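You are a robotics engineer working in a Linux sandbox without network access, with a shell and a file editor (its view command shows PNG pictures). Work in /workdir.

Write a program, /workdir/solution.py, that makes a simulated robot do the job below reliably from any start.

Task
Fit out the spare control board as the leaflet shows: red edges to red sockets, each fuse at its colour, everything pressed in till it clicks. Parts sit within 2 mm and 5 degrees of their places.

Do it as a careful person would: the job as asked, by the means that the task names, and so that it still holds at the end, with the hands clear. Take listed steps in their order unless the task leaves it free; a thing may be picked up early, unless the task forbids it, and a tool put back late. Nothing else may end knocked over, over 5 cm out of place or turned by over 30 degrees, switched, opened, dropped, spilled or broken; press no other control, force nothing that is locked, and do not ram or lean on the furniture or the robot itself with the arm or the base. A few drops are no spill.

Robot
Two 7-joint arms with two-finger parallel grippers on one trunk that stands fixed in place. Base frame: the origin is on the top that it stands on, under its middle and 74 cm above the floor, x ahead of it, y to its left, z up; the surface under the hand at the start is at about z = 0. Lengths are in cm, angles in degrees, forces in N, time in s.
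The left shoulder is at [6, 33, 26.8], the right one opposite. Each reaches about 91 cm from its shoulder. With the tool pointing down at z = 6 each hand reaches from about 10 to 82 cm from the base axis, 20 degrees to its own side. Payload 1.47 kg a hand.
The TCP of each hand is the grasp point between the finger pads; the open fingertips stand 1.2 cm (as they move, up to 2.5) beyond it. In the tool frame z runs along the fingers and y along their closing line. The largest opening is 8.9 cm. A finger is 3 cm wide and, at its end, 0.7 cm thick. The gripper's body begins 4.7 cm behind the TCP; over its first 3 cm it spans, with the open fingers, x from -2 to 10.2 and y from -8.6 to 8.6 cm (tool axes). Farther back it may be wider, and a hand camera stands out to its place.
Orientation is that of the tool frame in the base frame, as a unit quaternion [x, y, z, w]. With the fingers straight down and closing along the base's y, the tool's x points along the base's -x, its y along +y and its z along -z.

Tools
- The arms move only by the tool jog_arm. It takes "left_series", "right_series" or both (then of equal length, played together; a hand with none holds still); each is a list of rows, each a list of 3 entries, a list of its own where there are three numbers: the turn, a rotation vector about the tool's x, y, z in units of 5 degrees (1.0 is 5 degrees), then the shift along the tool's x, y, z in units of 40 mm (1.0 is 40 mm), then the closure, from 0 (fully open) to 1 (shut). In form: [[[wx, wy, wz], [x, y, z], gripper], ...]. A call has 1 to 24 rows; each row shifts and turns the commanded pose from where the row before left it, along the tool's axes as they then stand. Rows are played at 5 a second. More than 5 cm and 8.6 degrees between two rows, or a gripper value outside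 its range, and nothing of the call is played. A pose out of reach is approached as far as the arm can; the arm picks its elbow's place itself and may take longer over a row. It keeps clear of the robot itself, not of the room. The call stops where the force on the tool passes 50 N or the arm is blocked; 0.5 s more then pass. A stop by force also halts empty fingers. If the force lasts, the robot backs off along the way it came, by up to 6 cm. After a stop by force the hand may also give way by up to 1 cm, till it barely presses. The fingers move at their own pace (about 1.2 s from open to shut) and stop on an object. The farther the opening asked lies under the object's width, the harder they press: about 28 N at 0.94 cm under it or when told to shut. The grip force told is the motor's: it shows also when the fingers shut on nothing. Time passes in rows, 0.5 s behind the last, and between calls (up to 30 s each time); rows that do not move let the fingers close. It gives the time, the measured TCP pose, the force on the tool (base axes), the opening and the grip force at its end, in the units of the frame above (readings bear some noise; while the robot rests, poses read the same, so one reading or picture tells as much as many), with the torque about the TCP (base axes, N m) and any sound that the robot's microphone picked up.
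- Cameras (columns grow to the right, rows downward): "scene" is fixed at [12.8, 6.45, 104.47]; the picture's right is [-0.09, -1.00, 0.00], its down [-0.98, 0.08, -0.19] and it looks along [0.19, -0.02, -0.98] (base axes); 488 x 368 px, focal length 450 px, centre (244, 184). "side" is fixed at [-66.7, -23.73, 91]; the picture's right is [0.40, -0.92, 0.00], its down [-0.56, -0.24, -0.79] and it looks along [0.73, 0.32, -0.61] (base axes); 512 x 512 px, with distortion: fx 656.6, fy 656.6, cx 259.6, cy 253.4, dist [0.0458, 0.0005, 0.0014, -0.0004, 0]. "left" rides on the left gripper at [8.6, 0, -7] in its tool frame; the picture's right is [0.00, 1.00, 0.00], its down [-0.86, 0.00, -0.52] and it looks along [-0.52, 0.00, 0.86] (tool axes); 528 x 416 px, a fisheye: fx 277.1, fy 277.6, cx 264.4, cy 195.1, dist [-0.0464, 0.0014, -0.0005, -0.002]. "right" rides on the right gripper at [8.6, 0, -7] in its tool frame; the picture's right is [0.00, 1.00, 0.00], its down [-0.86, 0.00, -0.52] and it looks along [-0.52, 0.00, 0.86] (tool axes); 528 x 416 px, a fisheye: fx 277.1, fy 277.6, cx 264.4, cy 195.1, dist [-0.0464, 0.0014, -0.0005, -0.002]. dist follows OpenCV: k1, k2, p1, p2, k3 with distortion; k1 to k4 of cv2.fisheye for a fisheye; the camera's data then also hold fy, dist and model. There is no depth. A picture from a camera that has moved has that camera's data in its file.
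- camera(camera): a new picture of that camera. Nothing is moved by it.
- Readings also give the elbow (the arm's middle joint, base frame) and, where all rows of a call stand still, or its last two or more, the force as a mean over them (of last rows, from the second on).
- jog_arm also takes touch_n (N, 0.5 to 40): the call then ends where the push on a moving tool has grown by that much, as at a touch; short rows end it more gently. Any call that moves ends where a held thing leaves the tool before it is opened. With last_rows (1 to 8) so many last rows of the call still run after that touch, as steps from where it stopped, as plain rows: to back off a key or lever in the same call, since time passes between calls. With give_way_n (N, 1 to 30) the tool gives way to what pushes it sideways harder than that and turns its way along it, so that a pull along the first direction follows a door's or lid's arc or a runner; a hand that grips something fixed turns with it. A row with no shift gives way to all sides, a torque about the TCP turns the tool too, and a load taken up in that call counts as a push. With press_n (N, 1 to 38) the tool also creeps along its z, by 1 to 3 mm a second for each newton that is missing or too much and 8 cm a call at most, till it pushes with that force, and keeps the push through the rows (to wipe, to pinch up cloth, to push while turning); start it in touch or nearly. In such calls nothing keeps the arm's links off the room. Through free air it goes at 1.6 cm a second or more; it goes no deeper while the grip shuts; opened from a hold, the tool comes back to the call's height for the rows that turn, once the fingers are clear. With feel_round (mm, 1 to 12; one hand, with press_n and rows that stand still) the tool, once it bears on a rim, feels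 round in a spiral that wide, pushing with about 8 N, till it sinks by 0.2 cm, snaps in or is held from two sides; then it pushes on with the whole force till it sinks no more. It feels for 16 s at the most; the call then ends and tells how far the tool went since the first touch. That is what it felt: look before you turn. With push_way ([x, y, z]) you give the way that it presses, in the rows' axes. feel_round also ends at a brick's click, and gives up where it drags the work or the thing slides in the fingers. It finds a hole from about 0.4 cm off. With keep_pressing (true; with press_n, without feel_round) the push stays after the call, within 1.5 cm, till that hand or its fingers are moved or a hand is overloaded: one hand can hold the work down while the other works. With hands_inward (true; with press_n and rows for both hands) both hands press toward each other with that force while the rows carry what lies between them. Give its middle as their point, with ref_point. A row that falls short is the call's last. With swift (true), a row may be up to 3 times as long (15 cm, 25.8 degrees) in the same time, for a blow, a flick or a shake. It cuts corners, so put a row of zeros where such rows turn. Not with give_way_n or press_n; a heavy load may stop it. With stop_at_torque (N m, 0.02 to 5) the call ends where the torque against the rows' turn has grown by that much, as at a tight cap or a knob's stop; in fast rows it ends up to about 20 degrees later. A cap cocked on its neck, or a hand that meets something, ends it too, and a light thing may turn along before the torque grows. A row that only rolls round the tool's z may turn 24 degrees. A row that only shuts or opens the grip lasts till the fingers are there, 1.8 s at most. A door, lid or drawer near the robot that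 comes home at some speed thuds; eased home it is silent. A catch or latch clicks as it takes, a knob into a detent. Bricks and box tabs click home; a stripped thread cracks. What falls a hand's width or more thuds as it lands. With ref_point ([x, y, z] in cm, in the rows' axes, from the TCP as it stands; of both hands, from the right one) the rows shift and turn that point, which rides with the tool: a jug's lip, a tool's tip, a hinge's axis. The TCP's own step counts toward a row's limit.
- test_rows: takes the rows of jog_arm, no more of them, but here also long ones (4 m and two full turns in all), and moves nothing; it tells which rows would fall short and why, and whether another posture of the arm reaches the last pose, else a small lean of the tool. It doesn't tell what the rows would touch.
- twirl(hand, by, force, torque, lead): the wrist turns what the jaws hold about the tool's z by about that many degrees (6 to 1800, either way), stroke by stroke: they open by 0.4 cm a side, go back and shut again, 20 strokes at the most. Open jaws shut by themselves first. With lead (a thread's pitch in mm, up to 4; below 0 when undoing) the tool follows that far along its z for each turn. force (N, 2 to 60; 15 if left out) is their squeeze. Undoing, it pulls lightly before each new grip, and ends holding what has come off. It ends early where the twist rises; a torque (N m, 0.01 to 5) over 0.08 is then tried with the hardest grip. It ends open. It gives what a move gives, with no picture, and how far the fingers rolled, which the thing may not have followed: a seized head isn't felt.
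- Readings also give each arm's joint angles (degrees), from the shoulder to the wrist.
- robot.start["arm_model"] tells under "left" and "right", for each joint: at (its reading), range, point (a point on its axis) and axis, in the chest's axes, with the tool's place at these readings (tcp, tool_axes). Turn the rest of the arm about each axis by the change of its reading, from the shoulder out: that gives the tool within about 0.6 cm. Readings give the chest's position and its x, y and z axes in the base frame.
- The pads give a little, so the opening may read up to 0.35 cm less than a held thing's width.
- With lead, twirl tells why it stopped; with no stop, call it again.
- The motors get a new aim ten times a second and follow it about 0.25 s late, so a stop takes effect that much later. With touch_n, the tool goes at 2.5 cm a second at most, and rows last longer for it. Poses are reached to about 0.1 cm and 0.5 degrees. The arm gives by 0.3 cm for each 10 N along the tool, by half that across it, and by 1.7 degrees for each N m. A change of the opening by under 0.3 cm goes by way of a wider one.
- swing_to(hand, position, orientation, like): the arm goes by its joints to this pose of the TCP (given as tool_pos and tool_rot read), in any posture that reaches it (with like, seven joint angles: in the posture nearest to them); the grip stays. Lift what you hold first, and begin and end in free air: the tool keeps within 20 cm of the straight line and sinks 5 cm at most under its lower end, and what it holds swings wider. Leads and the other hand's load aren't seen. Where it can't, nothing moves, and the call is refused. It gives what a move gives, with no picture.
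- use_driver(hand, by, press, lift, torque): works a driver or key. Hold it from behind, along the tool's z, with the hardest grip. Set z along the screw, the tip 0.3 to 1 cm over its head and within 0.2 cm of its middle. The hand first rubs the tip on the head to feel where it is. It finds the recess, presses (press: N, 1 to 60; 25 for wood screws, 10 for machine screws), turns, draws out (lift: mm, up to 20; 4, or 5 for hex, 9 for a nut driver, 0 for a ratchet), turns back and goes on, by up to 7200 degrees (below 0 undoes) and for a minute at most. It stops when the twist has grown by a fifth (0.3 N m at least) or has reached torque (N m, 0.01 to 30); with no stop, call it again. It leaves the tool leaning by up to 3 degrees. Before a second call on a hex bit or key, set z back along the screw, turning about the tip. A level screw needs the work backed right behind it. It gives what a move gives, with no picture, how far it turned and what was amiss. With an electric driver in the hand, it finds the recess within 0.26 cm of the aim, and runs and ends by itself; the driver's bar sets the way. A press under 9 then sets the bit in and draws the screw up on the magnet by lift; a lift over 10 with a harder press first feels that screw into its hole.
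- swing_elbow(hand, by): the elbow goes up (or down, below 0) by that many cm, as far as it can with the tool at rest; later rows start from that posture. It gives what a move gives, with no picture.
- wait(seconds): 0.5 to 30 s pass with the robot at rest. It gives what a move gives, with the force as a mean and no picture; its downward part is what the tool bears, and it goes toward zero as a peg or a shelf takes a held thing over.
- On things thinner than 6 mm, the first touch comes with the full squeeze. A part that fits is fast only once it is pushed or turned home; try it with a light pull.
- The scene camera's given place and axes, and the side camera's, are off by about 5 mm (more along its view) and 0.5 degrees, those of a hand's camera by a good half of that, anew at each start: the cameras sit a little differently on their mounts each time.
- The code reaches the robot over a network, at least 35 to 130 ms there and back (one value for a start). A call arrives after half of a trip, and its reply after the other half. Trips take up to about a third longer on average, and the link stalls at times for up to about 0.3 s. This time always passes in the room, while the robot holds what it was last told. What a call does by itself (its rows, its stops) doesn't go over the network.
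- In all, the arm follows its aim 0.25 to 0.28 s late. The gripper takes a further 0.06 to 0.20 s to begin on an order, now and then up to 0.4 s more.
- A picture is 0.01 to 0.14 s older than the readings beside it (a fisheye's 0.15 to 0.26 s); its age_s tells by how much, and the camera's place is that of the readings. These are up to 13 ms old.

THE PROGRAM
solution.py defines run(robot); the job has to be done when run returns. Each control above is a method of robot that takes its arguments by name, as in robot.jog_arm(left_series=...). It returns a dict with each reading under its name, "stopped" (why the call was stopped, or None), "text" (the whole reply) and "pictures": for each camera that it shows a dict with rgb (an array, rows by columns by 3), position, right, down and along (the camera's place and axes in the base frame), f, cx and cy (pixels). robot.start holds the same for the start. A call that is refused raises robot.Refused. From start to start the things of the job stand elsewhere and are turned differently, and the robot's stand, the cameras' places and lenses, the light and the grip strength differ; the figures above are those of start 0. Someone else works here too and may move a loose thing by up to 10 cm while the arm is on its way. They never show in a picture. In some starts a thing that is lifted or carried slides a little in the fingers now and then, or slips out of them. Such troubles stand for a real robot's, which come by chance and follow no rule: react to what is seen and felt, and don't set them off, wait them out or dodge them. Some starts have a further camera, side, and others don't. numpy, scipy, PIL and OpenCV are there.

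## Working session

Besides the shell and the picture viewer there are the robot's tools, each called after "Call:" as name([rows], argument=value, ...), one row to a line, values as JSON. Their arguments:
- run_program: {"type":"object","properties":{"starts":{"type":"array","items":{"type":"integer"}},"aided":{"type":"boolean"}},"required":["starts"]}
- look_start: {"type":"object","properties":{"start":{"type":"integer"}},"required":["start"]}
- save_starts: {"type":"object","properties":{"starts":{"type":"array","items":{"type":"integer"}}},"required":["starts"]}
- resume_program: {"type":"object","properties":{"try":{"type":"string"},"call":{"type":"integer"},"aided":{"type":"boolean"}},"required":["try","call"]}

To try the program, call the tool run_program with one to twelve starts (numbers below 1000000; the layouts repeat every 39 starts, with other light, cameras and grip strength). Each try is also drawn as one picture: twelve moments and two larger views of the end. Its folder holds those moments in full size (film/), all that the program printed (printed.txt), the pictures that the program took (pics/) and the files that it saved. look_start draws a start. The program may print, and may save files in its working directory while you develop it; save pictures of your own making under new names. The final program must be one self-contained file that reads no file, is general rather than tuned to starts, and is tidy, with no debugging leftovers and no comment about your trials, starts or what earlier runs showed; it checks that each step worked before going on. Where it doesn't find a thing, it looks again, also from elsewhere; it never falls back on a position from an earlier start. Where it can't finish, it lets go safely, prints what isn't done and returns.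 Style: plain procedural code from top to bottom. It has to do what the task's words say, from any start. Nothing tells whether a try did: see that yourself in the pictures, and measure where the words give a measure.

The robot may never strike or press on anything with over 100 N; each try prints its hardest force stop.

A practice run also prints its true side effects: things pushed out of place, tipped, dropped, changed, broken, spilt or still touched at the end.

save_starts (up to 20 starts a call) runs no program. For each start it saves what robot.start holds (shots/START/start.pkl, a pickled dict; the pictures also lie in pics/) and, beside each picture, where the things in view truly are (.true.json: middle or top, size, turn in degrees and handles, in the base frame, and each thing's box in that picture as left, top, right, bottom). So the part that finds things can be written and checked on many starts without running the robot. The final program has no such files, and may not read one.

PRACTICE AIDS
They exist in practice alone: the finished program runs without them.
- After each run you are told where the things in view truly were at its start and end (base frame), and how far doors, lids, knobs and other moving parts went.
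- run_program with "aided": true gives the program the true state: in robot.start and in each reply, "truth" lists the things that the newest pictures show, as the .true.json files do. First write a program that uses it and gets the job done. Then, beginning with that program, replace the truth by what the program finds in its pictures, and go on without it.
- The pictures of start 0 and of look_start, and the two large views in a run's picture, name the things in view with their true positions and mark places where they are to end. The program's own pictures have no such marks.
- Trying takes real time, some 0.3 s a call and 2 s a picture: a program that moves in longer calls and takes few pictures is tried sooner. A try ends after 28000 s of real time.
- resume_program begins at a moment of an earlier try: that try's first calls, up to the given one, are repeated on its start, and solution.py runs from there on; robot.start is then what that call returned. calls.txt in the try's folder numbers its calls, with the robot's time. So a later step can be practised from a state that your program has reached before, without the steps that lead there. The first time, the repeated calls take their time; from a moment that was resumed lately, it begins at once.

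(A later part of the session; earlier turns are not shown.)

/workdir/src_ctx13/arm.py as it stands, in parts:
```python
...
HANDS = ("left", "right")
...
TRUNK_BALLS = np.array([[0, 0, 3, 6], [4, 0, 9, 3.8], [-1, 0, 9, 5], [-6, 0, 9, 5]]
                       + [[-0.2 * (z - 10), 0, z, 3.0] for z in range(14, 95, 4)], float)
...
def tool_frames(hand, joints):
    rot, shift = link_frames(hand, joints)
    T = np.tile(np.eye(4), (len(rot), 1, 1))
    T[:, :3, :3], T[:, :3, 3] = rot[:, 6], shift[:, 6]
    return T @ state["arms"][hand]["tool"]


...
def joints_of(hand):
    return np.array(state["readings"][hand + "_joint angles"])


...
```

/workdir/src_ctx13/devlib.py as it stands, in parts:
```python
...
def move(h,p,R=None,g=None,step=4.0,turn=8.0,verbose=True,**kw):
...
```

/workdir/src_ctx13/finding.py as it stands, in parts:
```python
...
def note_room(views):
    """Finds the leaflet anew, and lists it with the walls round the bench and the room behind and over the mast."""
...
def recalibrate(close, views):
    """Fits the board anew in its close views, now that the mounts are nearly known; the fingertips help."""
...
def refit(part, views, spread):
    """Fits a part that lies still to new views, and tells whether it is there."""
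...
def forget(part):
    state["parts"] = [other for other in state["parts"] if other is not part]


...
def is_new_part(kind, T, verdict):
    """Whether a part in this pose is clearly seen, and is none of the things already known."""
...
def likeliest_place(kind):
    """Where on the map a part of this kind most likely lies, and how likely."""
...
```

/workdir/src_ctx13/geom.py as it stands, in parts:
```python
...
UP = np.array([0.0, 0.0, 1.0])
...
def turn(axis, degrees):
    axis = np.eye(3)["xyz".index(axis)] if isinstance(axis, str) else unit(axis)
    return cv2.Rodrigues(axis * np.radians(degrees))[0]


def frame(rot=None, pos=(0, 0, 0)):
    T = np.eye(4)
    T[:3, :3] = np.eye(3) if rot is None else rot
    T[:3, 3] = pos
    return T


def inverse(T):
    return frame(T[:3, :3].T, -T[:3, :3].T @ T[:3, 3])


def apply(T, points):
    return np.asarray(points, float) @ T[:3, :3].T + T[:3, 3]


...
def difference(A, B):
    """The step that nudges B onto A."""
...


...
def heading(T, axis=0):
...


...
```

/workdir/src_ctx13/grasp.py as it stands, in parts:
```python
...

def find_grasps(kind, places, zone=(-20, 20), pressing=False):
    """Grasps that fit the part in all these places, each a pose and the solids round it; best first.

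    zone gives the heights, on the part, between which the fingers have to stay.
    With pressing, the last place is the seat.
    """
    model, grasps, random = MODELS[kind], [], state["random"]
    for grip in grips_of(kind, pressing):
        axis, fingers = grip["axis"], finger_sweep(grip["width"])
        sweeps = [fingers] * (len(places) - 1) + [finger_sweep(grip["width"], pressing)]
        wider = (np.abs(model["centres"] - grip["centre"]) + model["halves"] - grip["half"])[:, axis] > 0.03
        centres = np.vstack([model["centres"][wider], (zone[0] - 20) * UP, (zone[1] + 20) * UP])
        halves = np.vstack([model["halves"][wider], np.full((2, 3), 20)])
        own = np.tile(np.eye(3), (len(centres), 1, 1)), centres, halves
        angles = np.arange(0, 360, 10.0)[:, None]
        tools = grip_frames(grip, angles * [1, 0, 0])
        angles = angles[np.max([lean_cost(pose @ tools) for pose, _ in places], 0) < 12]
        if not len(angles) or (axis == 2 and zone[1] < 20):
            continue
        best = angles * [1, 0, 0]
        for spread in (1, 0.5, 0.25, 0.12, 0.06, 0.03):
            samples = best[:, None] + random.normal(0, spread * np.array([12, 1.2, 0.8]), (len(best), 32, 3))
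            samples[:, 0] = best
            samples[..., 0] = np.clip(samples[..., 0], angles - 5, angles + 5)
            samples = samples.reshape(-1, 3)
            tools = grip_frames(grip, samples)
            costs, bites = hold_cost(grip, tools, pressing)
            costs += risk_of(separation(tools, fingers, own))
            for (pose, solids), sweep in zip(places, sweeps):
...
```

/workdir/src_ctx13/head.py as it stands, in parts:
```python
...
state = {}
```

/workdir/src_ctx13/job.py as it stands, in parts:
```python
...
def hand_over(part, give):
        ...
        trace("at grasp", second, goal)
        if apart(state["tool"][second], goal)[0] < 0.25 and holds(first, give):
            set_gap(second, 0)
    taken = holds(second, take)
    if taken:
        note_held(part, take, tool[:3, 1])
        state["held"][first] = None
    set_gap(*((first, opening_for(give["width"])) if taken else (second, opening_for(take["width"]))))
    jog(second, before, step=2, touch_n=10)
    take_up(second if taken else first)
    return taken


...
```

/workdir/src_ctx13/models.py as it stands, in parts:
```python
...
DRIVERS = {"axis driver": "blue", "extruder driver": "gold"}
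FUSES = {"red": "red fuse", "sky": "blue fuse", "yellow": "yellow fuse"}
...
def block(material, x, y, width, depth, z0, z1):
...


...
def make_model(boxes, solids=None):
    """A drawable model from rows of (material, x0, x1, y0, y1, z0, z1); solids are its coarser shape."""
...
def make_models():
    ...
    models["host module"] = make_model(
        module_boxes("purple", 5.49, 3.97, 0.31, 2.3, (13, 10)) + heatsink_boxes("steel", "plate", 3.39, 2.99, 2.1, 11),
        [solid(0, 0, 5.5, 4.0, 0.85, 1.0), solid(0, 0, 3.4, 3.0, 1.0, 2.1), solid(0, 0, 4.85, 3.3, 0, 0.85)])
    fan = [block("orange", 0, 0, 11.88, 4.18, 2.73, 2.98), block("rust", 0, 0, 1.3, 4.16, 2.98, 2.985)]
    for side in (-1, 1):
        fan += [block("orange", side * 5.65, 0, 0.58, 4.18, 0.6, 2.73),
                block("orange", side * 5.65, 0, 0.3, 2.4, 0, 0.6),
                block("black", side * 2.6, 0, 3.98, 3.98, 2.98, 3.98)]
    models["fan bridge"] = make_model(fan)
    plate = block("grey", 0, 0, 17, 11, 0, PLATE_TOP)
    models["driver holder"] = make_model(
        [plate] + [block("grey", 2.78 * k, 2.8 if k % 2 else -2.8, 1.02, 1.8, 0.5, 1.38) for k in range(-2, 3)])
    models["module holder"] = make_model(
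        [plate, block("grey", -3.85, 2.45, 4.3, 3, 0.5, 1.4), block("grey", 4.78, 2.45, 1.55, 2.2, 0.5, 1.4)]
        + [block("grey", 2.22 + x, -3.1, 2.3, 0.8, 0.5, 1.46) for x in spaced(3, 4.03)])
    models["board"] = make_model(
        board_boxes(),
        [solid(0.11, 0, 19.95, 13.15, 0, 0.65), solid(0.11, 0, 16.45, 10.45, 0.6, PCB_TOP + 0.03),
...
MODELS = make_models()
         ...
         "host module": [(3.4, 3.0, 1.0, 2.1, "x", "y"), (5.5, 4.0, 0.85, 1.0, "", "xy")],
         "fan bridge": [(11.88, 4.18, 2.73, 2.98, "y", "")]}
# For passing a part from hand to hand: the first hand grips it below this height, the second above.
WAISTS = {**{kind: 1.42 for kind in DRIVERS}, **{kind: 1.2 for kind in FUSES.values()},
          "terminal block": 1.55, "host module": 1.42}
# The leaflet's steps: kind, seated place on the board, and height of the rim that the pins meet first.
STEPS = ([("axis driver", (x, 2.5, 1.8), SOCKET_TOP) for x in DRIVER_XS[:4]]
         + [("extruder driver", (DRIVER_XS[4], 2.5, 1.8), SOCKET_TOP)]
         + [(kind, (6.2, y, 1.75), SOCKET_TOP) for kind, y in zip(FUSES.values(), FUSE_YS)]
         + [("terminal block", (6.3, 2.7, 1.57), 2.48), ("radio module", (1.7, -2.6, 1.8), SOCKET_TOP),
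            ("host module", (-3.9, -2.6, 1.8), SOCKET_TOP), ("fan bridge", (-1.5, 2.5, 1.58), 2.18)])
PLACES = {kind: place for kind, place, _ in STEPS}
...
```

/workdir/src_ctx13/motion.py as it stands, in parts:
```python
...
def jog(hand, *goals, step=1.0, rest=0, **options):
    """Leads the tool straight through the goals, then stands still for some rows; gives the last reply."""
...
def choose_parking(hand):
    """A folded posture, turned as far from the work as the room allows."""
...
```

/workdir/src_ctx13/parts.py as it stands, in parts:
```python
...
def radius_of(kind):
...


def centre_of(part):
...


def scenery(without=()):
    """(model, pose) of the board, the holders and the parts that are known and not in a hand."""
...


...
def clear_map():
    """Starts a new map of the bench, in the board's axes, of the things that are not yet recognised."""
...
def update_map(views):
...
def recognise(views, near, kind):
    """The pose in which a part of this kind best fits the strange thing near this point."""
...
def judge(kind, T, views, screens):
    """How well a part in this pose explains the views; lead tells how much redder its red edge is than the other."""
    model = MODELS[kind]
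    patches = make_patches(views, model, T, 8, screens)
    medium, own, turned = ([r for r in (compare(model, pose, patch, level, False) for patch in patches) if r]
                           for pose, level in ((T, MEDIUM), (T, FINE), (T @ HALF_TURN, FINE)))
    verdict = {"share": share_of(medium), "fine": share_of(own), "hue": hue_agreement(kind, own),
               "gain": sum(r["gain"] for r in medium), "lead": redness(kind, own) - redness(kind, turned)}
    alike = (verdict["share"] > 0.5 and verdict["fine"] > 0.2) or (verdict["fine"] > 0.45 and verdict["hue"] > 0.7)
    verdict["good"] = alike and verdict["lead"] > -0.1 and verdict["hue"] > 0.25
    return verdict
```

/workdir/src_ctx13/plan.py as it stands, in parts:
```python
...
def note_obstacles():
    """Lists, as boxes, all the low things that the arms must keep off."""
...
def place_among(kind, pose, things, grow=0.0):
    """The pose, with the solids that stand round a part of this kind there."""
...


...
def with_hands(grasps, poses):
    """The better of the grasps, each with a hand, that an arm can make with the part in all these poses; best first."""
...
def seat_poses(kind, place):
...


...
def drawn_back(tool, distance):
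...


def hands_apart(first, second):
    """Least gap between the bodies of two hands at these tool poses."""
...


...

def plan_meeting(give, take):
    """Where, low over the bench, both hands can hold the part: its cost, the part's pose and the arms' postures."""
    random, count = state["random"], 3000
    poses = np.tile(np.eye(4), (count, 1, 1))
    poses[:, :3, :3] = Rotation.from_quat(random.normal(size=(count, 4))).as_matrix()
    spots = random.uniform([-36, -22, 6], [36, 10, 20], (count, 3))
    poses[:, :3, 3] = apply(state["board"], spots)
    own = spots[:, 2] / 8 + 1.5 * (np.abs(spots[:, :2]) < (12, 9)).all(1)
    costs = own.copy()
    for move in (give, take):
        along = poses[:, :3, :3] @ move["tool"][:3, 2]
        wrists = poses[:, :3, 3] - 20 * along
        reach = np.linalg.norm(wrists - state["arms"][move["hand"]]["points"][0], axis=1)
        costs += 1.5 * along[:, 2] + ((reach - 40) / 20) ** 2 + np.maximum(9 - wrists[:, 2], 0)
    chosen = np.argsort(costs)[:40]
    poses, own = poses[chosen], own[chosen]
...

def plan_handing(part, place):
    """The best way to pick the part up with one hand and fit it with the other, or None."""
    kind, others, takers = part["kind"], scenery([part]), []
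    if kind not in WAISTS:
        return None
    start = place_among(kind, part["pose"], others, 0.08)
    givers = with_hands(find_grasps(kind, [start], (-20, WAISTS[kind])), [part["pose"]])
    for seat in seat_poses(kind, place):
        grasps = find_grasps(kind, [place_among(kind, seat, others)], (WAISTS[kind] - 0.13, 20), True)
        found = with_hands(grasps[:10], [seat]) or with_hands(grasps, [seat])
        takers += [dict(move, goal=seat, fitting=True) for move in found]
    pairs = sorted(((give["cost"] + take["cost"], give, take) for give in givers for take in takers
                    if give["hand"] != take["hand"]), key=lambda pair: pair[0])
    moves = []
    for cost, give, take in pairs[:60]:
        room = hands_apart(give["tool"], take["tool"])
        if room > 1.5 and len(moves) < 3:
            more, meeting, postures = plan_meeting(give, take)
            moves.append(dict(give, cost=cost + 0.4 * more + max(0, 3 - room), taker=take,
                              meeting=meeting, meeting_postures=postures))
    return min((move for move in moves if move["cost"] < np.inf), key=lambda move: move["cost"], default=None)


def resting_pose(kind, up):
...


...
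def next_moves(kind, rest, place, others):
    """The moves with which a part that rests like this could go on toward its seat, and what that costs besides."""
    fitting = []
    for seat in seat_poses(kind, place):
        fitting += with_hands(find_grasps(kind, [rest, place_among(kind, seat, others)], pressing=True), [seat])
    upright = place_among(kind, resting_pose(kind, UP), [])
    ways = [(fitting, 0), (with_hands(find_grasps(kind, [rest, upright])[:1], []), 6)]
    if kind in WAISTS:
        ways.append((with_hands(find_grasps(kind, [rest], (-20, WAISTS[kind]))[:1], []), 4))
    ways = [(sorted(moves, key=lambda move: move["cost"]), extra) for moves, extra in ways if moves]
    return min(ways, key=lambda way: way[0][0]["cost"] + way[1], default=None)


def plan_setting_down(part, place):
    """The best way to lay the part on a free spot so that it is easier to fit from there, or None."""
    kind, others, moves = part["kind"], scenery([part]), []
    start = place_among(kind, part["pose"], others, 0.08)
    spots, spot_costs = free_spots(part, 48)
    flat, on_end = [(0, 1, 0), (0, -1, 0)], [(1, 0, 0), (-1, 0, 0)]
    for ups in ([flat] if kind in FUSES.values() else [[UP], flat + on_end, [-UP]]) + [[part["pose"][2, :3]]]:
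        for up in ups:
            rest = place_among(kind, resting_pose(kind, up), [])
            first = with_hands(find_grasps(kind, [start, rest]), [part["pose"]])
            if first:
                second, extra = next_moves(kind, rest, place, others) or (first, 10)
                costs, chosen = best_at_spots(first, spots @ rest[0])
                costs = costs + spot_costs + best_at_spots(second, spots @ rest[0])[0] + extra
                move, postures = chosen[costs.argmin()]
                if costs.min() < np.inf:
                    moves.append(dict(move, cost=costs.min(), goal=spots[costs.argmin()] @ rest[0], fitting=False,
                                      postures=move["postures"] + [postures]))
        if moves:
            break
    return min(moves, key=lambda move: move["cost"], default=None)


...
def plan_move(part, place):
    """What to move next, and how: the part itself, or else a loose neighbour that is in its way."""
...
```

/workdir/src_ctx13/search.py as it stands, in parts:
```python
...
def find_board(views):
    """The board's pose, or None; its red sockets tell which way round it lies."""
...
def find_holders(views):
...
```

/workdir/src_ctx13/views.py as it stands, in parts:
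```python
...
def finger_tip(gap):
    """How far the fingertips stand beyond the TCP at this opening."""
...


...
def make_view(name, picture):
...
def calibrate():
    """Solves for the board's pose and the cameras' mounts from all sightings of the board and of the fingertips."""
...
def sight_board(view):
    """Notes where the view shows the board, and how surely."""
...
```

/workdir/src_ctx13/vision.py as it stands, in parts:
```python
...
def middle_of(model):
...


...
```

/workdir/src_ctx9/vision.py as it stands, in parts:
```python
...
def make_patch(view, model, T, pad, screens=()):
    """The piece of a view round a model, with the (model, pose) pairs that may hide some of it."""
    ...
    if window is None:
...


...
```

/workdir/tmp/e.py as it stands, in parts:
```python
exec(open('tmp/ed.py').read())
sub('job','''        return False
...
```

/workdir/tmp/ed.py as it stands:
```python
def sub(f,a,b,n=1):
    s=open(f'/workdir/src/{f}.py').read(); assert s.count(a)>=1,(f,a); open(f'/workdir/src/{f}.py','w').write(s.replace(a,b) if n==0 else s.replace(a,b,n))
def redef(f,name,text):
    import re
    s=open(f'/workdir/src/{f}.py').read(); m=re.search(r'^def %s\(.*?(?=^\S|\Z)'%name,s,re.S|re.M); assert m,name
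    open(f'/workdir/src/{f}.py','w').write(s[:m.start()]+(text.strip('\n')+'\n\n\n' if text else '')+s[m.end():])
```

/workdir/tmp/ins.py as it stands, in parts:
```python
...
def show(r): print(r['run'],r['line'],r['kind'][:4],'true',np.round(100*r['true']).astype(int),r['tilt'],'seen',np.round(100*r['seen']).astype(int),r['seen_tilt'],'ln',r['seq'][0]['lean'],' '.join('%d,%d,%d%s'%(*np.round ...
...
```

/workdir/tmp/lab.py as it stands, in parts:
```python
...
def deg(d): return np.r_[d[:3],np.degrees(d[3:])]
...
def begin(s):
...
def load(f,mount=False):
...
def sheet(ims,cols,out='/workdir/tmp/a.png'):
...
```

View /workdir/tmp/m.png

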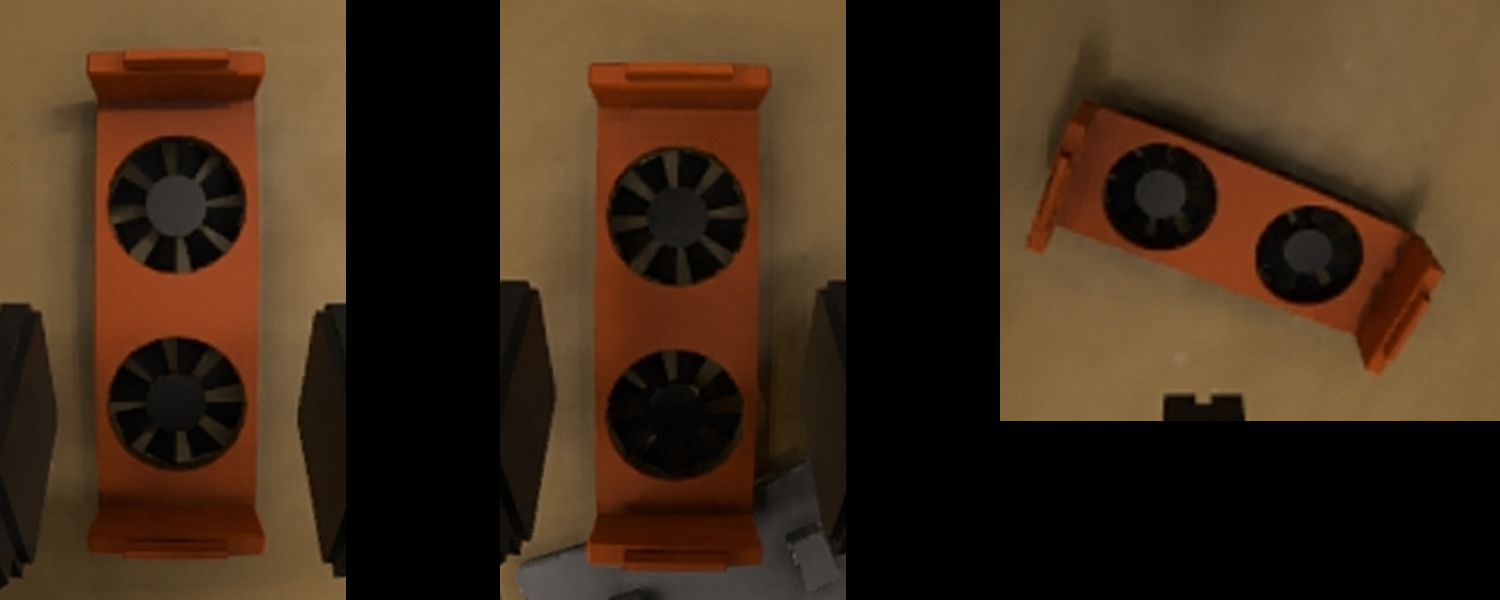

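```bash
cd /workdir && python - <<'E'
exec(open('tmp/ed.py').read())
sub('models','''    models["fan bridge"] = make_model(fan)
''','''    vents = [block("black", x, 0, 3.7 * np.cos(angle), 3.7 * np.sin(angle), 2.725, 2.73)
             for x in (-2.6, 2.6) for angle in np.radians([17, 36, 54, 73])]
    models["fan bridge"] = make_model(fan + vents, fan)
''')
sub('models','''[(11.88, 4.18, 2.73, 2.98, "y", "")]}''','''[(11.88, 4.18, 2.73, 2.98, "y", ""), (9.18, 3.98, 2.73, 3.98, "", "z")]}''')
sub('models','''# For passing a part from hand to hand: the first hand grips it below this height, the second above.
WAISTS = {**{kind: 1.42 for kind in DRIVERS}, **{kind: 1.2 for kind in FUSES.values()},
          "terminal block": 1.55, "host module": 1.42}
''','''# For passing a part from hand to hand: the first hand stays short of this level along this way, the second beyond it.
WAISTS = {**{kind: [(UP, 1.42)] for kind in DRIVERS}, **{kind: [(UP, 1.2)] for kind in FUSES.values()},
          "terminal block": [(UP, 1.55)], "host module": [(UP, 1.42)], "radio module": [],
          "fan bridge": [(np.array([side, 0, 0]), -2.3) for side in (-1, 1)]}
''')
sub('grasp','def find_grasps(kind, places, zone=(-20, 20), pressing=False):','def find_grasps(kind, places, limit=(UP, 20), pressing=False):')
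sub('grasp','zone gives the heights, on the part, between which the fingers have to stay.','limit gives a way on the part, and the level along it that the fingers have to stay short of.')
sub('grasp','''    model, grasps, random = MODELS[kind], [], state["random"]
    for grip''','''    model, grasps, random, (way, level) = MODELS[kind], [], state["random"], limit
    for grip''')
sub('grasp','''(zone[0] - 20) * UP, (zone[1] + 20) * UP])''','''(level + 20) * way])''')
sub('grasp','np.full((2, 3), 20)','np.full(3, 20)')
sub('grasp','(axis == 2 and zone[1] < 20)','(way[axis] and level < 20)')
sub('grasp','best = angles * [1, 0, 0]\n','best = angles * [1, 0, 0]\n')
redef('plan','plan_handing','''
def grasp_pairs(part, place, way, level):
    """Grasps for picking the part up and for fitting it that leave each other room at this waist, with their cost."""
    kind, others, takers = part["kind"], scenery([part]), []
    start = place_among(kind, part["pose"], others, 0.08)
    givers = with_hands(find_grasps(kind, [start], (way, level)), [part["pose"]])
    for seat in seat_poses(kind, place):
        grasps = find_grasps(kind, [place_among(kind, seat, others)], (-way, 0.13 - level), True)
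        found = with_hands(grasps[:10], [seat]) or with_hands(grasps, [seat])
        takers += [dict(move, goal=seat, fitting=True) for move in found]
    return [(give["cost"] + take["cost"], give, take) for give in givers for take in takers
            if give["hand"] != take["hand"]]


def plan_handing(part, place):
    """The best way to pick the part up with one hand and fit it with the other, or None."""
    pairs, moves = [pair for waist in WAISTS[part["kind"]] for pair in grasp_pairs(part, place, *waist)], []
    for cost, give, take in sorted(pairs, key=lambda pair: pair[0])[:60]:
        room = hands_apart(give["tool"], take["tool"])
        if room > 1.5 and len(moves) < 3:
            more, meeting, postures = plan_meeting(part["kind"], give, take)
            moves.append(dict(give, cost=cost + 0.4 * more + max(0, 3 - room), taker=take,
                              meeting=meeting, meeting_postures=postures))
    return min((move for move in moves if move["cost"] < np.inf), key=lambda move: move["cost"], default=None)
''')
sub('plan','def plan_meeting(give, take):','def plan_meeting(kind, give, take):')
sub('plan','''    poses[:, :3, 3] = apply(state["board"], spots)
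''','''    poses[:, :3, 3] = apply(state["board"], spots + max(0, 1.5 * radius_of(kind) - 5.5) * UP)
''')
sub('plan','''    if kind in WAISTS:
        ways.append((with_hands(find_grasps(kind, [rest], (-20, WAISTS[kind]))[:1], []), 4))
''','''    ways += [(with_hands(find_grasps(kind, [rest], waist)[:1], []), 4) for waist in WAISTS[kind][:1]]
''')
sub('plan','''    flat, on_end = [(0, 1, 0), (0, -1, 0)], [(1, 0, 0), (-1, 0, 0)]
''','''    flat, on_end = [(0, 1, 0), (0, -1, 0)], [] if kind == "fan bridge" else [(1, 0, 0), (-1, 0, 0)]
''')
sub('job','''    jog(second, before, step=2, touch_n=10)
''','''    if taken and give["axis"] == 2:
        jog(first, drawn_back(tool, 7), touch_n=10)
    jog(second, before, step=2, touch_n=10)
''')
E
grep -n "^UP\|UP =" src/*.py | head -3
cat > tmp/f1.py <<'E'
exec(open('/workdir/tmp/lab.py').read())
st=begin(1001); R='/workdir/runs/034_start1001/pics/'
state.update(active='left',setbacks=0,tried=[],hints=[],clicked=False)
def pv(name,gap=0.0):
    f=glob.glob(R+'%03d_*.png'%name)[0]; c=f.split('_')[-1][:-4]; j=json.load(open(f[:-3]+'json'))
    state['readings'][c+'_finger_gap']=gap
    v=make_view(c,dict(j,rgb=cv2.imread(f)[:,:,::-1].copy())); v['robot']=np.vstack([TRUNK_BALLS]+[state['arms'][h]['column'] for h in HANDS]); return v
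if __name__=='__main__':
    views=[make_view(n,p) for n,p in st['pictures'].items()]+[pv(2),pv(4)]
    state['board']=find_board(views); note_room(views); note_obstacles()
    state['parking']={h:choose_parking(h) for h in HANDS}
    close=[]
    for n in (10,14,17,32,34,39):
        v=pv(n); sight_board(v); calibrate(); close.append(v)
    views=[v for v in views if v['name'] in HANDS]+[pv(n) for n in (20,23,25,47,50,53)]+close
    recalibrate(close,views)
    for v in views: v['camera']=v['nominal']@state['mount'][v['name']]
    note_room(views); state['holders']=find_holders(views)
    for kind,place,_ in STEPS[:-1]: state['parts'].append(dict(kind=kind,pose=state['board']@frame(None,place),seated=True))
    print(state['board'][:3,3],heading(state['board']),{h:deg(difference(state['mount'][h],np.eye(4))) for h in HANDS},[h['pose'][:3,3] for h in state['holders']],[apply(p['pose'],middle_of(MODELS[p['kind']])).round(2) for p in state['parts']][::5])
    pickle.dump({k:state[k] for k in('board','mount','leaflet','holders','parts','camera_in_tool','parking','walls')},open('/workdir/tmp/s1001.pkl','wb'))
E
time python tmp/f1.py
```

```text
src/geom.py:3:UP = np.array([0.0, 0.0, 1.0])
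[34.389 16.663 -0.027] -134.8409179776624 {'left': array([-0.079,  0.229,  0.281, -0.328, -0.1  , -0.034]), 'right': array([ 0.142, -0.018,  0.115, -0.287,  0.015, -0.423])} [array([51.312, 30.159, -0.009]), array([20.962, -0.37 , -0.02 ])] [array([40.18, 18.94,  2.87]), array([29.45, 12.83,  2.63]), array([35.3 , 21.26,  2.83])]
real	0m23.063s
user	0m21.101s
sys	0m0.997s
```

```bash
cd /workdir && cat > tmp/f2.py <<'E'
__name__='x'; exec(open('/workdir/tmp/f1.py').read())
state.update(pickle.load(open('/workdir/tmp/s1001.pkl','rb'))); clear_map(); note_obstacles()
K='fan bridge'
def vs(j): return 'sh %.2f fi %.2f hue %.2f lead %.2f g %d %s'%(j['share'],j['fine'],j['hue'],j['lead'],j['gain'],'GOOD' if j['good'] else 'bad')
sets=[((646,649),(717,719)),((709,712),(717,719)),((746,750),(762,)),((752,755),(762,774,776)),((803,805),(811,)),((818,820),(826,)),((832,834),(838,840))]
out={}
for pair,later in sets[int(sys.argv[1])::2]:
    clear_map(); views=[pv(n) for n in pair]; update_map(views); at,l=likeliest_place(K); t=time.time()
    T=recognise(views,at,K); j=judge(K,T,views,scenery()); p=dict(kind=K,pose=T,seated=False)
    print(pair,at.round(1),centre_of(p).round(2),T[2,:3].round(2),vs(j),is_new_part(K,T,j),'%.0fs'%(time.time()-t))
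    print('   refit',refit(p,views,.1),centre_of(p).round(2),p['pose'][2,:3].round(2)); out[pair]=p['pose']
    for n in later:
        v=pv(n,5.0); ok=refit(p,[v],.25); print('   ',n,ok,centre_of(p).round(2),vs(judge(K,p['pose'],[v],scenery())))
pickle.dump(out,open('/workdir/tmp/fanposes%s.pkl'%sys.argv[1],'wb'))
E
(python tmp/f2.py 0 > tmp/o0 2>&1 & python tmp/f2.py 1 > tmp/o1 2>&1; wait; cat tmp/o0 tmp/o1)
```

```text
(646, 649) [40.8 -1.   0.7] [42.47  0.45  2.03] [-0.  0. -1.] sh 0.90 fi 0.67 hue 0.93 lead 0.00 g 5440 GOOD True 4s
   refit True [42.47  0.45  2.02] [-0.  0. -1.]
    717 True [42.47  0.52  1.97] sh 0.81 fi 0.58 hue 0.95 lead 0.00 g 3158 GOOD
    719 True [42.47  0.5   1.99] sh 0.93 fi 0.78 hue 0.95 lead 0.00 g 4195 GOOD
(746, 750) [49.4 53.1  0.7] [48.2  54.47  2.04] [-0. -0. -1.] sh 0.88 fi 0.67 hue 0.93 lead 0.00 g 5723 GOOD True 4s
   refit True [48.2  54.47  2.03] [-0. -0. -1.]
    762 True [48.2  54.44  1.99] sh 0.57 fi 0.20 hue 0.93 lead 0.00 g 1762 GOOD
(803, 805) [42.7 37.2  0.7] [43.04 37.04  2.04] [ 0. -0. -1.] sh 0.94 fi 0.75 hue 0.93 lead 0.00 g 6478 GOOD True 4s
   refit True [43.02 37.03  2.03] [ 0. -0. -1.]
    811 True [43.06 37.05  2.  ] sh 0.68 fi 0.31 hue 0.93 lead 0.00 g 1977 GOOD
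(832, 834) [43.  36.9  0.7] [43.01 37.05  2.03] [-0. -0. -1.] sh 0.93 fi 0.73 hue 0.93 lead 0.00 g 5372 GOOD True 4s
   refit True [43.   37.05  2.02] [-0. -0. -1.]
    838 True [43.07 37.04  1.96] sh 0.82 fi 0.63 hue 0.95 lead 0.00 g 3730 GOOD
    840 True [43.07 37.02  2.01] sh 0.93 fi 0.77 hue 0.95 lead 0.00 g 3798 GOOD
(709, 712) [40.5 -1.3  0.7] [42.47  0.45  2.03] [-0.  0. -1.] sh 0.92 fi 0.70 hue 0.93 lead 0.00 g 6055 GOOD True 4s
   refit True [42.47  0.45  2.02] [-0.  0. -1.]
    717 True [42.47  0.52  1.97] sh 0.81 fi 0.58 hue 0.95 lead 0.00 g 3139 GOOD
    719 True [42.47  0.5   1.99] sh 0.93 fi 0.78 hue 0.95 lead 0.00 g 4195 GOOD
(752, 755) [50.3 52.2  0.7] [48.21 54.45  2.03] [ 0.    0.01 -1.  ] sh 0.91 fi 0.71 hue 0.93 lead 0.00 g 6028 GOOD True 4s
   refit True [48.21 54.44  2.02] [ 0.    0.01 -1.  ]
    762 True [48.2  54.44  1.99] sh 0.58 fi 0.20 hue 0.93 lead 0.00 g 1771 GOOD
    774 True [48.17 54.45  1.99] sh 0.87 fi 0.67 hue 0.95 lead 0.00 g 2442 GOOD
    776 True [48.17 54.45  2.03] sh 0.91 fi 0.78 hue 0.95 lead 0.00 g 2817 GOOD
(818, 820) [42.7 37.2  0.7] [43.01 37.04  2.04] [-0.  0. -1.] sh 0.93 fi 0.72 hue 0.93 lead 0.00 g 6267 GOOD True 5s
   refit True [43.01 37.04  2.02] [-0. -0. -1.]
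    826 False [43.01 37.04  2.02] sh 0.55 fi 0.12 hue 0.93 lead 0.00 g 1745 bad
```

```bash
cd /workdir && cat > tmp/f3.py <<'E'
__name__='x'; exec(open('/workdir/tmp/f1.py').read())
state.update(pickle.load(open('/workdir/tmp/s1001.pkl','rb'))); clear_map(); note_obstacles()
K='fan bridge'; P={**pickle.load(open('/workdir/tmp/fanposes0.pkl','rb')),**pickle.load(open('/workdir/tmp/fanposes1.pkl','rb'))}
def vs(j): return 'sh %.2f fi %.2f hue %.2f lead %.2f g %d %s'%(j['share'],j['fine'],j['hue'],j['lead'],j['gain'],'GOOD' if j['good'] else 'bad')
ims=[]
for pair,n in (((746,750),762),((818,820),826),((746,750),746),((803,805),811)):
    v=pv(n,5.0 if n!=746 else 0); p=dict(kind=K,pose=P[pair],seated=False); refit(p,[v],.25); print(n,vs(judge(K,p['pose'],[v],scenery())))
    ims.append(show(MODELS[K],p['pose'],make_patch(v,MODELS[K],p['pose'],8,scenery()),380))
sheet(ims,2)
E
python tmp/f3.py; sed -n '/^def compare/,/^def refine/p' src/vision.py
```

```text
762 sh 0.57 fi 0.20 hue 0.93 lead 0.00 g 1762 GOOD
826 sh 0.55 fi 0.12 hue 0.93 lead 0.00 g 1745 bad
746 sh 0.85 fi 0.64 hue 0.93 lead 0.00 g 2756 GOOD
811 sh 0.68 fi 0.31 hue 0.93 lead 0.00 g 1977 GOOD
def compare(model, T, patch, level, slopes=True):
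    """Draws the model into the patch in the best fitting colours and tells how well that matches.

    Gives the cost with and without the model, and the normal equations for a nudge about the model's origin.
    """
    scale, density, sigma, sharpen = level
    view = patch["view"]
    image, usable, screen = patch_layer(patch, scale, density)
    height, width = usable.shape
    depth, number, along, origin = cast(model, T, view, patch["window"], scale * density)
    hit = (number >= 0) & (depth < screen + 0.1)
    if hit.sum() < 6:
        return None

    def shrink(layers):
        return cv2.resize(layers.astype(np.float32), (width, height), interpolation=cv2.INTER_AREA)

    hidden = cv2.dilate(shrink((number >= 0) & ~hit), np.ones((3, 3), np.uint8))
    mask = (usable * (hidden < 0.1))[..., None]
    boxes, direction = number[hit], along[:, hit].T
    entry = (np.where(direction > 0, model["lo"][boxes], model["hi"][boxes]) - origin) / (direction + 1e-12)
    axis = entry.argmax(1)
    faces = 2 * axis + (direction[np.arange(len(axis)), axis] < 0)
    groups, members = np.unique(model["material"][boxes] * 6 + faces, return_inverse=True)
    count = len(groups)
    label = np.full(hit.shape, count)
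    label[hit] = members
    rows, columns = np.nonzero(hit)
    cover = np.bincount(((rows // density) * width + columns // density) * count + members,
                        minlength=height * width * count).reshape(height, width, count)
    cover = cover.astype(np.float32) / density ** 2
    if "ground" in patch and not sharpen:
        behind = shrink(patch["ground"])
    else:
        outside = (cv2.dilate(shrink(number >= 0), np.ones((3, 3), np.uint8)) < 0.05) * usable + 1e-5
        outside = np.dstack([image * outside[..., None], outside]).astype(np.float32)
        behind = blur(outside, 2.0) + 0.02 * cv2.blur(outside, (21, 21))
        behind = behind[..., :3] / behind[..., 3:]

    def filtered(layers, own):
        layers = blur(blur(layers, own) * mask if own else layers * mask, sigma)
        return (layers - sharpen * blur(layers, 2.0)).reshape(height * width, -1)

    lens_blur = 0.62 * scale
    empty = 1 - blur(cover.sum(2), lens_blur)[..., None]
    target, basis = filtered(image - empty * behind, 0), filtered(cover, lens_blur)
    expected, firmness = colour_priors(model, T, groups, view["up"])
    firmness = firmness * (0.5 * (basis ** 2).sum(0) + 0.02)[:, None, None]
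    prior = np.zeros((count, 3, count, 3))
    prior[np.arange(count), :, np.arange(count), :] = firmness
    prior = prior.reshape(3 * count, 3 * count)
    tolerance = 0.22 * (1 - 0.65 * sharpen)
    weight = np.ones((height * width, 1), np.float32)
    for _ in range(2):
        system = np.kron(basis.T @ (basis * weight), np.eye(3)) + prior
        colours = np.linalg.solve(system, (basis.T @ (target * weight)).ravel() + prior @ expected.ravel())
        residual = target - basis @ colours.reshape(-1, 3).astype(np.float32)
        squared = (residual ** 2).sum(1, keepdims=True) / tolerance ** 2
        weight = 1 / np.sqrt(1 + squared)
    off = colours - expected.ravel()
    plain = 2 * np.sqrt(1 + (filtered(image - behind, 0) ** 2).sum(1) / tolerance ** 2) - 2
    misfit, odd_colours = 2 * np.sqrt(1 + squared[:, 0]) - 2, off @ prior @ off / tolerance ** 2
    own = empty.ravel() < 0.97
    materials = (cover * mask).reshape(-1, count) @ np.eye(len(model["names"]), dtype=np.float32)[groups // 6]
    result = {"cost": float(misfit.sum() + odd_colours), "plain": float(plain.sum()),
              "contrast": float(plain[own].sum()), "gain": float((plain - misfit)[own].sum() - odd_colours),
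              "tints": materials.T ** 2 @ np.c_[tint_of(image).reshape(-1, 2), np.ones(len(own))] / scale ** 2}
    if not slopes:
        return result

    palette = np.vstack([colours.reshape(-1, 3), np.zeros(3)]).astype(np.float32)
    to_camera = inverse(view["camera"]) @ T
    change = np.zeros((height * width, 18), np.float32)
    for axis, (down, right) in enumerate(((0, 1), (1, 0))):
        rows, columns = np.nonzero(label[down:, right:] != label[:label.shape[0] - down, :label.shape[1] - right])
        pair = (rows, columns), (rows + down, columns + right)
        shades = [palette[label[at]] + (label[at] == count)[:, None] * behind[at[0] // density, at[1] // density]
                  for at in pair]
        second = depth[pair[1]] < depth[pair[0]]
        at = rows + down * second, columns + right * second
        point = origin + along[:, at[0], at[1]].T * depth[at][:, None]
        local = apply(to_camera, point)
        moved = project(view["lens"], local[:, None] + 0.01 * np.vstack([np.zeros(3), view["camera"][:3, :3]]))
        flow = (moved[:, 1:, axis] - moved[:, :1, axis]) * (100 * scale)
        flow = np.hstack([flow, np.cross(point @ T[:3, :3].T, flow)])
        values = ((shades[0] - shades[1])[:, :, None] * flow[:, None, :] / (2 * density)).reshape(-1, 18)
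        for at in pair:
            np.add.at(change, (at[0] // density) * width + at[1] // density, values.astype(np.float32))
    J = filtered(change.reshape(height, width, 18), lens_blur).reshape(-1, 3, 6)
    weighted = (J * weight[:, :, None]).reshape(-1, 6)
    coupling = (basis.T @ weighted.reshape(-1, 18)).reshape(3 * count, 6)
    result["H"] = (weighted.T @ J.reshape(-1, 6) - coupling.T @ np.linalg.solve(system, coupling)) / tolerance ** 2
    result["g"] = weighted.T @ residual.ravel() / tolerance ** 2
    return result


# Levels of detail: picture scale, rays per pixel and side, extra blur, and how much of the smooth part is dropped.
COARSE, ROUGH, MEDIUM, FINE = (0.25, 2, 1.6, 0.0), (0.5, 1, 1.3, 0.0), (0.5, 2, 0.7, 0.6), (1, 2, 0.6, 0.95)


def firmness_of(shift, degrees):
    """Information matrix for these standard deviations (one number or one per axis)."""
    return np.diag(1 / np.r_[np.broadcast_to(shift, 3), np.radians(np.broadcast_to(degrees, 3))] ** 2)


def in_axes(information, T):
    """An information matrix that was given in the axes of T, in the outer axes."""
    turned = np.kron(np.eye(2), T[:3, :3])
    return turned @ information @ turned.T


def refine(model, T, patches, levels, anchor=None):
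```

View /workdir/tmp/a.png

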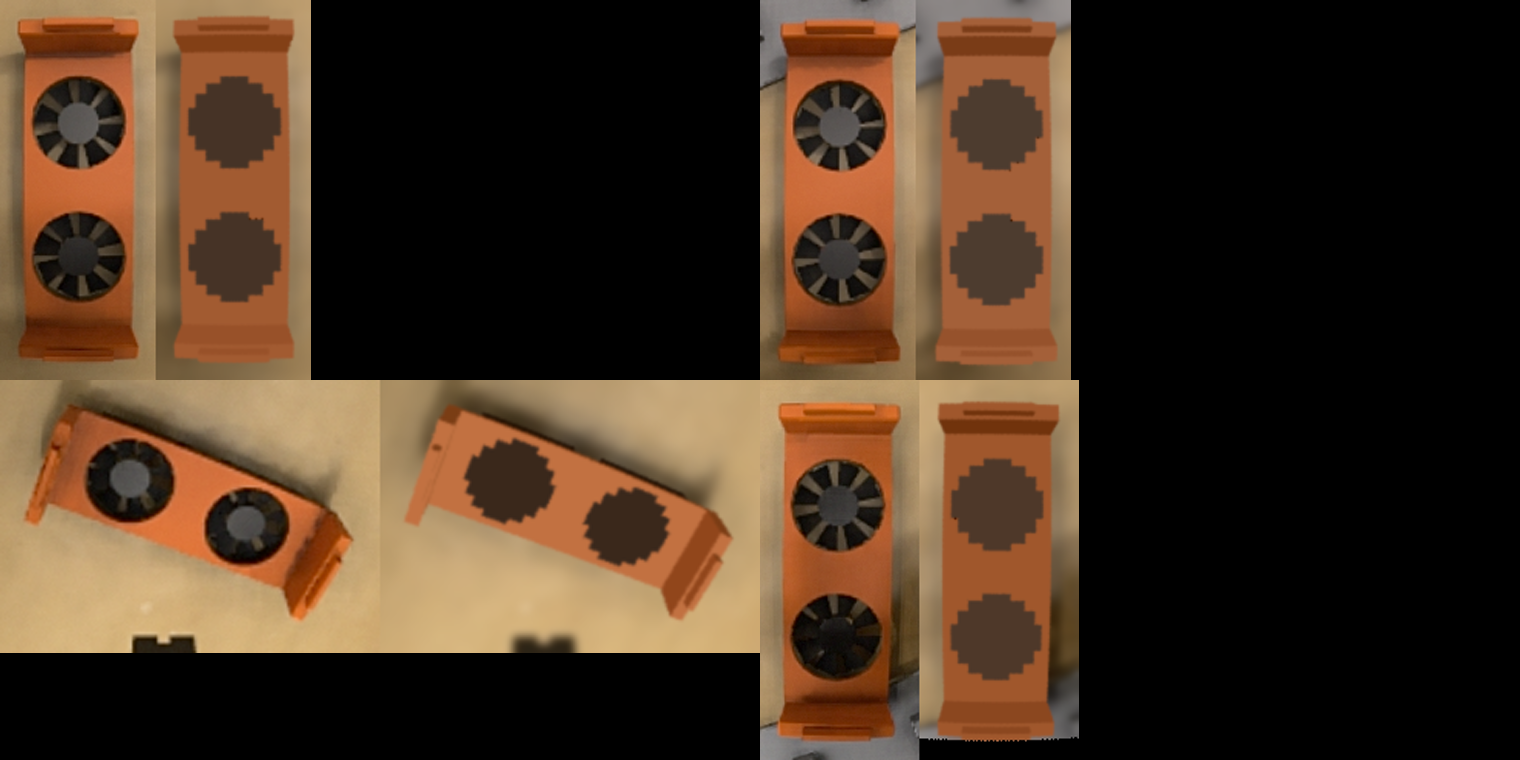

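```bash
cd /workdir && python - <<'E'
exec(open('tmp/ed.py').read())
sub('parts','''    verdict["good"] = alike''','''    alike |= kind == "fan bridge" and verdict["share"] > 0.45 and verdict["hue"] > 0.75
    verdict["good"] = alike''')
sub('parts','''    """How well a part in this pose explains the views; lead tells how much redder its red edge is than the other."""''','''    """How well a part in this pose explains the views; lead tells how much redder its red edge is than the other.

    The fans' blades are not drawn, so their bridge need not match in fine detail.
    """''')
E
cat > tmp/f4.py <<'E'
__name__='x'; exec(open('/workdir/tmp/f1.py').read())
state.update(pickle.load(open('/workdir/tmp/s1001.pkl','rb'))); clear_map(); state['map']['weight']+=1; note_obstacles()
state['tool']={}
def put(hand,q): state['readings'][hand+'_joint angles']=list(q); state['tool'][hand]=tool_frames(hand,q)[0]
for h in HANDS: put(h,state['parking'][h])
K='fan bridge'; P={**pickle.load(open('/workdir/tmp/fanposes0.pkl','rb')),**pickle.load(open('/workdir/tmp/fanposes1.pkl','rb'))}
def onb(p): return apply(inverse(state['board']),p)
def desc(a,m):
    ln=lambda T:round(np.degrees(np.arccos(-T[2,2])))*(1 if T[2,0]>0 else -1)
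    ds=lambda m:f"{m['hand']} cost {m['cost']:.2f} ax {m['axis']} bite {m['bite']:.2f} tip {apply(m['tool'],[0,0,finger_tip(m['width'])]).round(1)} z {m['tool'][:3,2].round(1)}"
    if m is None: return 'None'
    if 'taker' in m: return f"HAND {ds(m)} lean {ln(a['pose']@m['tool'])} | {ds(m['taker'])} lean {ln(m['taker']['goal']@m['taker']['tool'])} meet {onb(m['meeting'][:3,3]).round()} {ln(m['meeting']@m['tool'])} {ln(m['meeting']@m['taker']['tool'])} room {hands_apart(m['tool'],m['taker']['tool']):.1f}"
    return f"{'FIT' if m['fitting'] else 'down'} {ds(m)} lean {ln(a['pose']@m['tool'])} -> {ln(m['goal']@m['tool'])} to {onb(m['goal'][:3,3]).round()}"
if sys.argv[1]=='0': poses=[P[(646,649)],P[(746,750)],P[(803,805)]]+[state['board']@frame(turn('z',a),[x,y,0])@resting_pose(K,(0,0,-1)) for x,y,a in((0,-13,20),(25,12,70))]
else: poses=[state['board']@frame(turn('z',a),[x,y,0])@resting_pose(K,u) for x,y,a,u in((0,-13,20,(0,1,0)),(-25,-14,100,(0,-1,0)),(25,12,70,(0,1,0)),(0,11,0,(0,1,0)),(0,11,0,(0,0,1)))]
for T in poses:
    p=dict(kind=K,pose=T,seated=False); state['parts'].append(p); t=time.time()
    a,m=plan_move(p,PLACES[K]); print(onb(centre_of(p)).round(),T[2,:3].round(1),desc(a,m),'%.0fs'%(time.time()-t)); forget(p)
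E
(python tmp/f4.py 0 > tmp/o0 2>&1 & python tmp/f4.py 1 > tmp/o1 2>&1; wait; cat tmp/o0 tmp/o1)
```

```text
[ 6. 17.  2.] [-0.  0. -1.] HAND right cost 3.93 ax 1 bite 0.84 tip [4.2 0.  3.6] z [-0.  0.  1.] lean 3 | left cost 0.30 ax 1 bite 1.06 tip [0.1 0.  2. ] z [ 0.1  0.  -1. ] lean 6 meet [-2. -9. 15.] -86 96 room 10.7 7s
[-37. -17.   2.] [-0. -0. -1.] HAND left cost 4.61 ax 1 bite 0.67 tip [-4.1  0.   3.3] z [0.1 0.  1. ] lean -6 | right cost 0.70 ax 1 bite 1.04 tip [-0.1  0.   2. ] z [-0.1  0.  -1. ] lean 4 meet [ -8. -17.  13.] 98 80 room 10.9 2s
[-21.  -8.   2.] [ 0. -0. -1.] HAND left cost 4.01 ax 1 bite 0.77 tip [-4.1  0.   3.4] z [0.1 0.  1. ] lean 6 | right cost 0.69 ax 1 bite 1.05 tip [-0.1  0.   2. ] z [-0.1  0.  -1. ] lean 5 meet [ -4. -11.  14.] -99 81 room 10.9 2s
[  0. -13.   2.] [ 0. -0. -1.] HAND right cost 4.28 ax 1 bite 0.74 tip [-4.1  0.   3.2] z [0.3 0.  1. ] lean 16 | left cost 0.29 ax 1 bite 1.06 tip [0.1 0.  2. ] z [ 0.1  0.  -1. ] lean -5 meet [-10. -10.  16.] -57 102 room 10.8 2s
[25. 12.  2.] [ 0.  0. -1.] HAND right cost 5.51 ax 1 bite 0.78 tip [-4.7  0.   3.5] z [-0.1  0.   1. ] lean 5 | left cost 0.29 ax 1 bite 1.01 tip [0. 0. 2.] z [ 0.  0. -1.] lean 2 meet [-11. -15.  12.] 89 -93 room 10.3 2s
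[  0. -13.   2.] [-0.  1.  0.] down left cost 12.27 ax 2 bite 1.30 tip [ 0.7 -0.6  3.4] z [ 0.4 -0.9  0. ] lean 25 -> 25 to [-23. -20.   2.] 3s
[-25. -14.   2.] [-0. -1.  0.] HAND left cost 6.55 ax 2 bite 1.01 tip [-3.8 -1.   3.4] z [0. 1. 0.] lean 0 | right cost 0.73 ax 1 bite 1.14 tip [-0.2  0.   2. ] z [-0.3  0.  -1. ] lean 15 meet [-15.  -7.  12.] 31 59 room 1.8 2s
[25. 12.  2.] [-0.  1. -0.] down left cost 10.81 ax 2 bite 1.30 tip [-0.1 -0.6  3.4] z [-0. -1.  0.] lean 0 -> 0 to [-17. -18.   2.] 4s
[-0. 11.  2.] [-0.  1.  0.] HAND right cost 6.63 ax 2 bite 1.25 tip [3.8 0.6 3.4] z [-0. -1.  0.] lean 0 | left cost 0.38 ax 1 bite 0.90 tip [0.1 0.  2.3] z [ 0.3  0.  -1. ] lean -15 meet [12.  3. 13.] -48 -59 room 1.8 3s
[ 0. 11.  2.] [-0. -0.  1.] FIT left cost 0.63 ax 1 bite 1.01 tip [-0.  0.  2.] z [-0.  0. -1.] lean 1 -> 1 to [-2.  3.  2.] 1s
```

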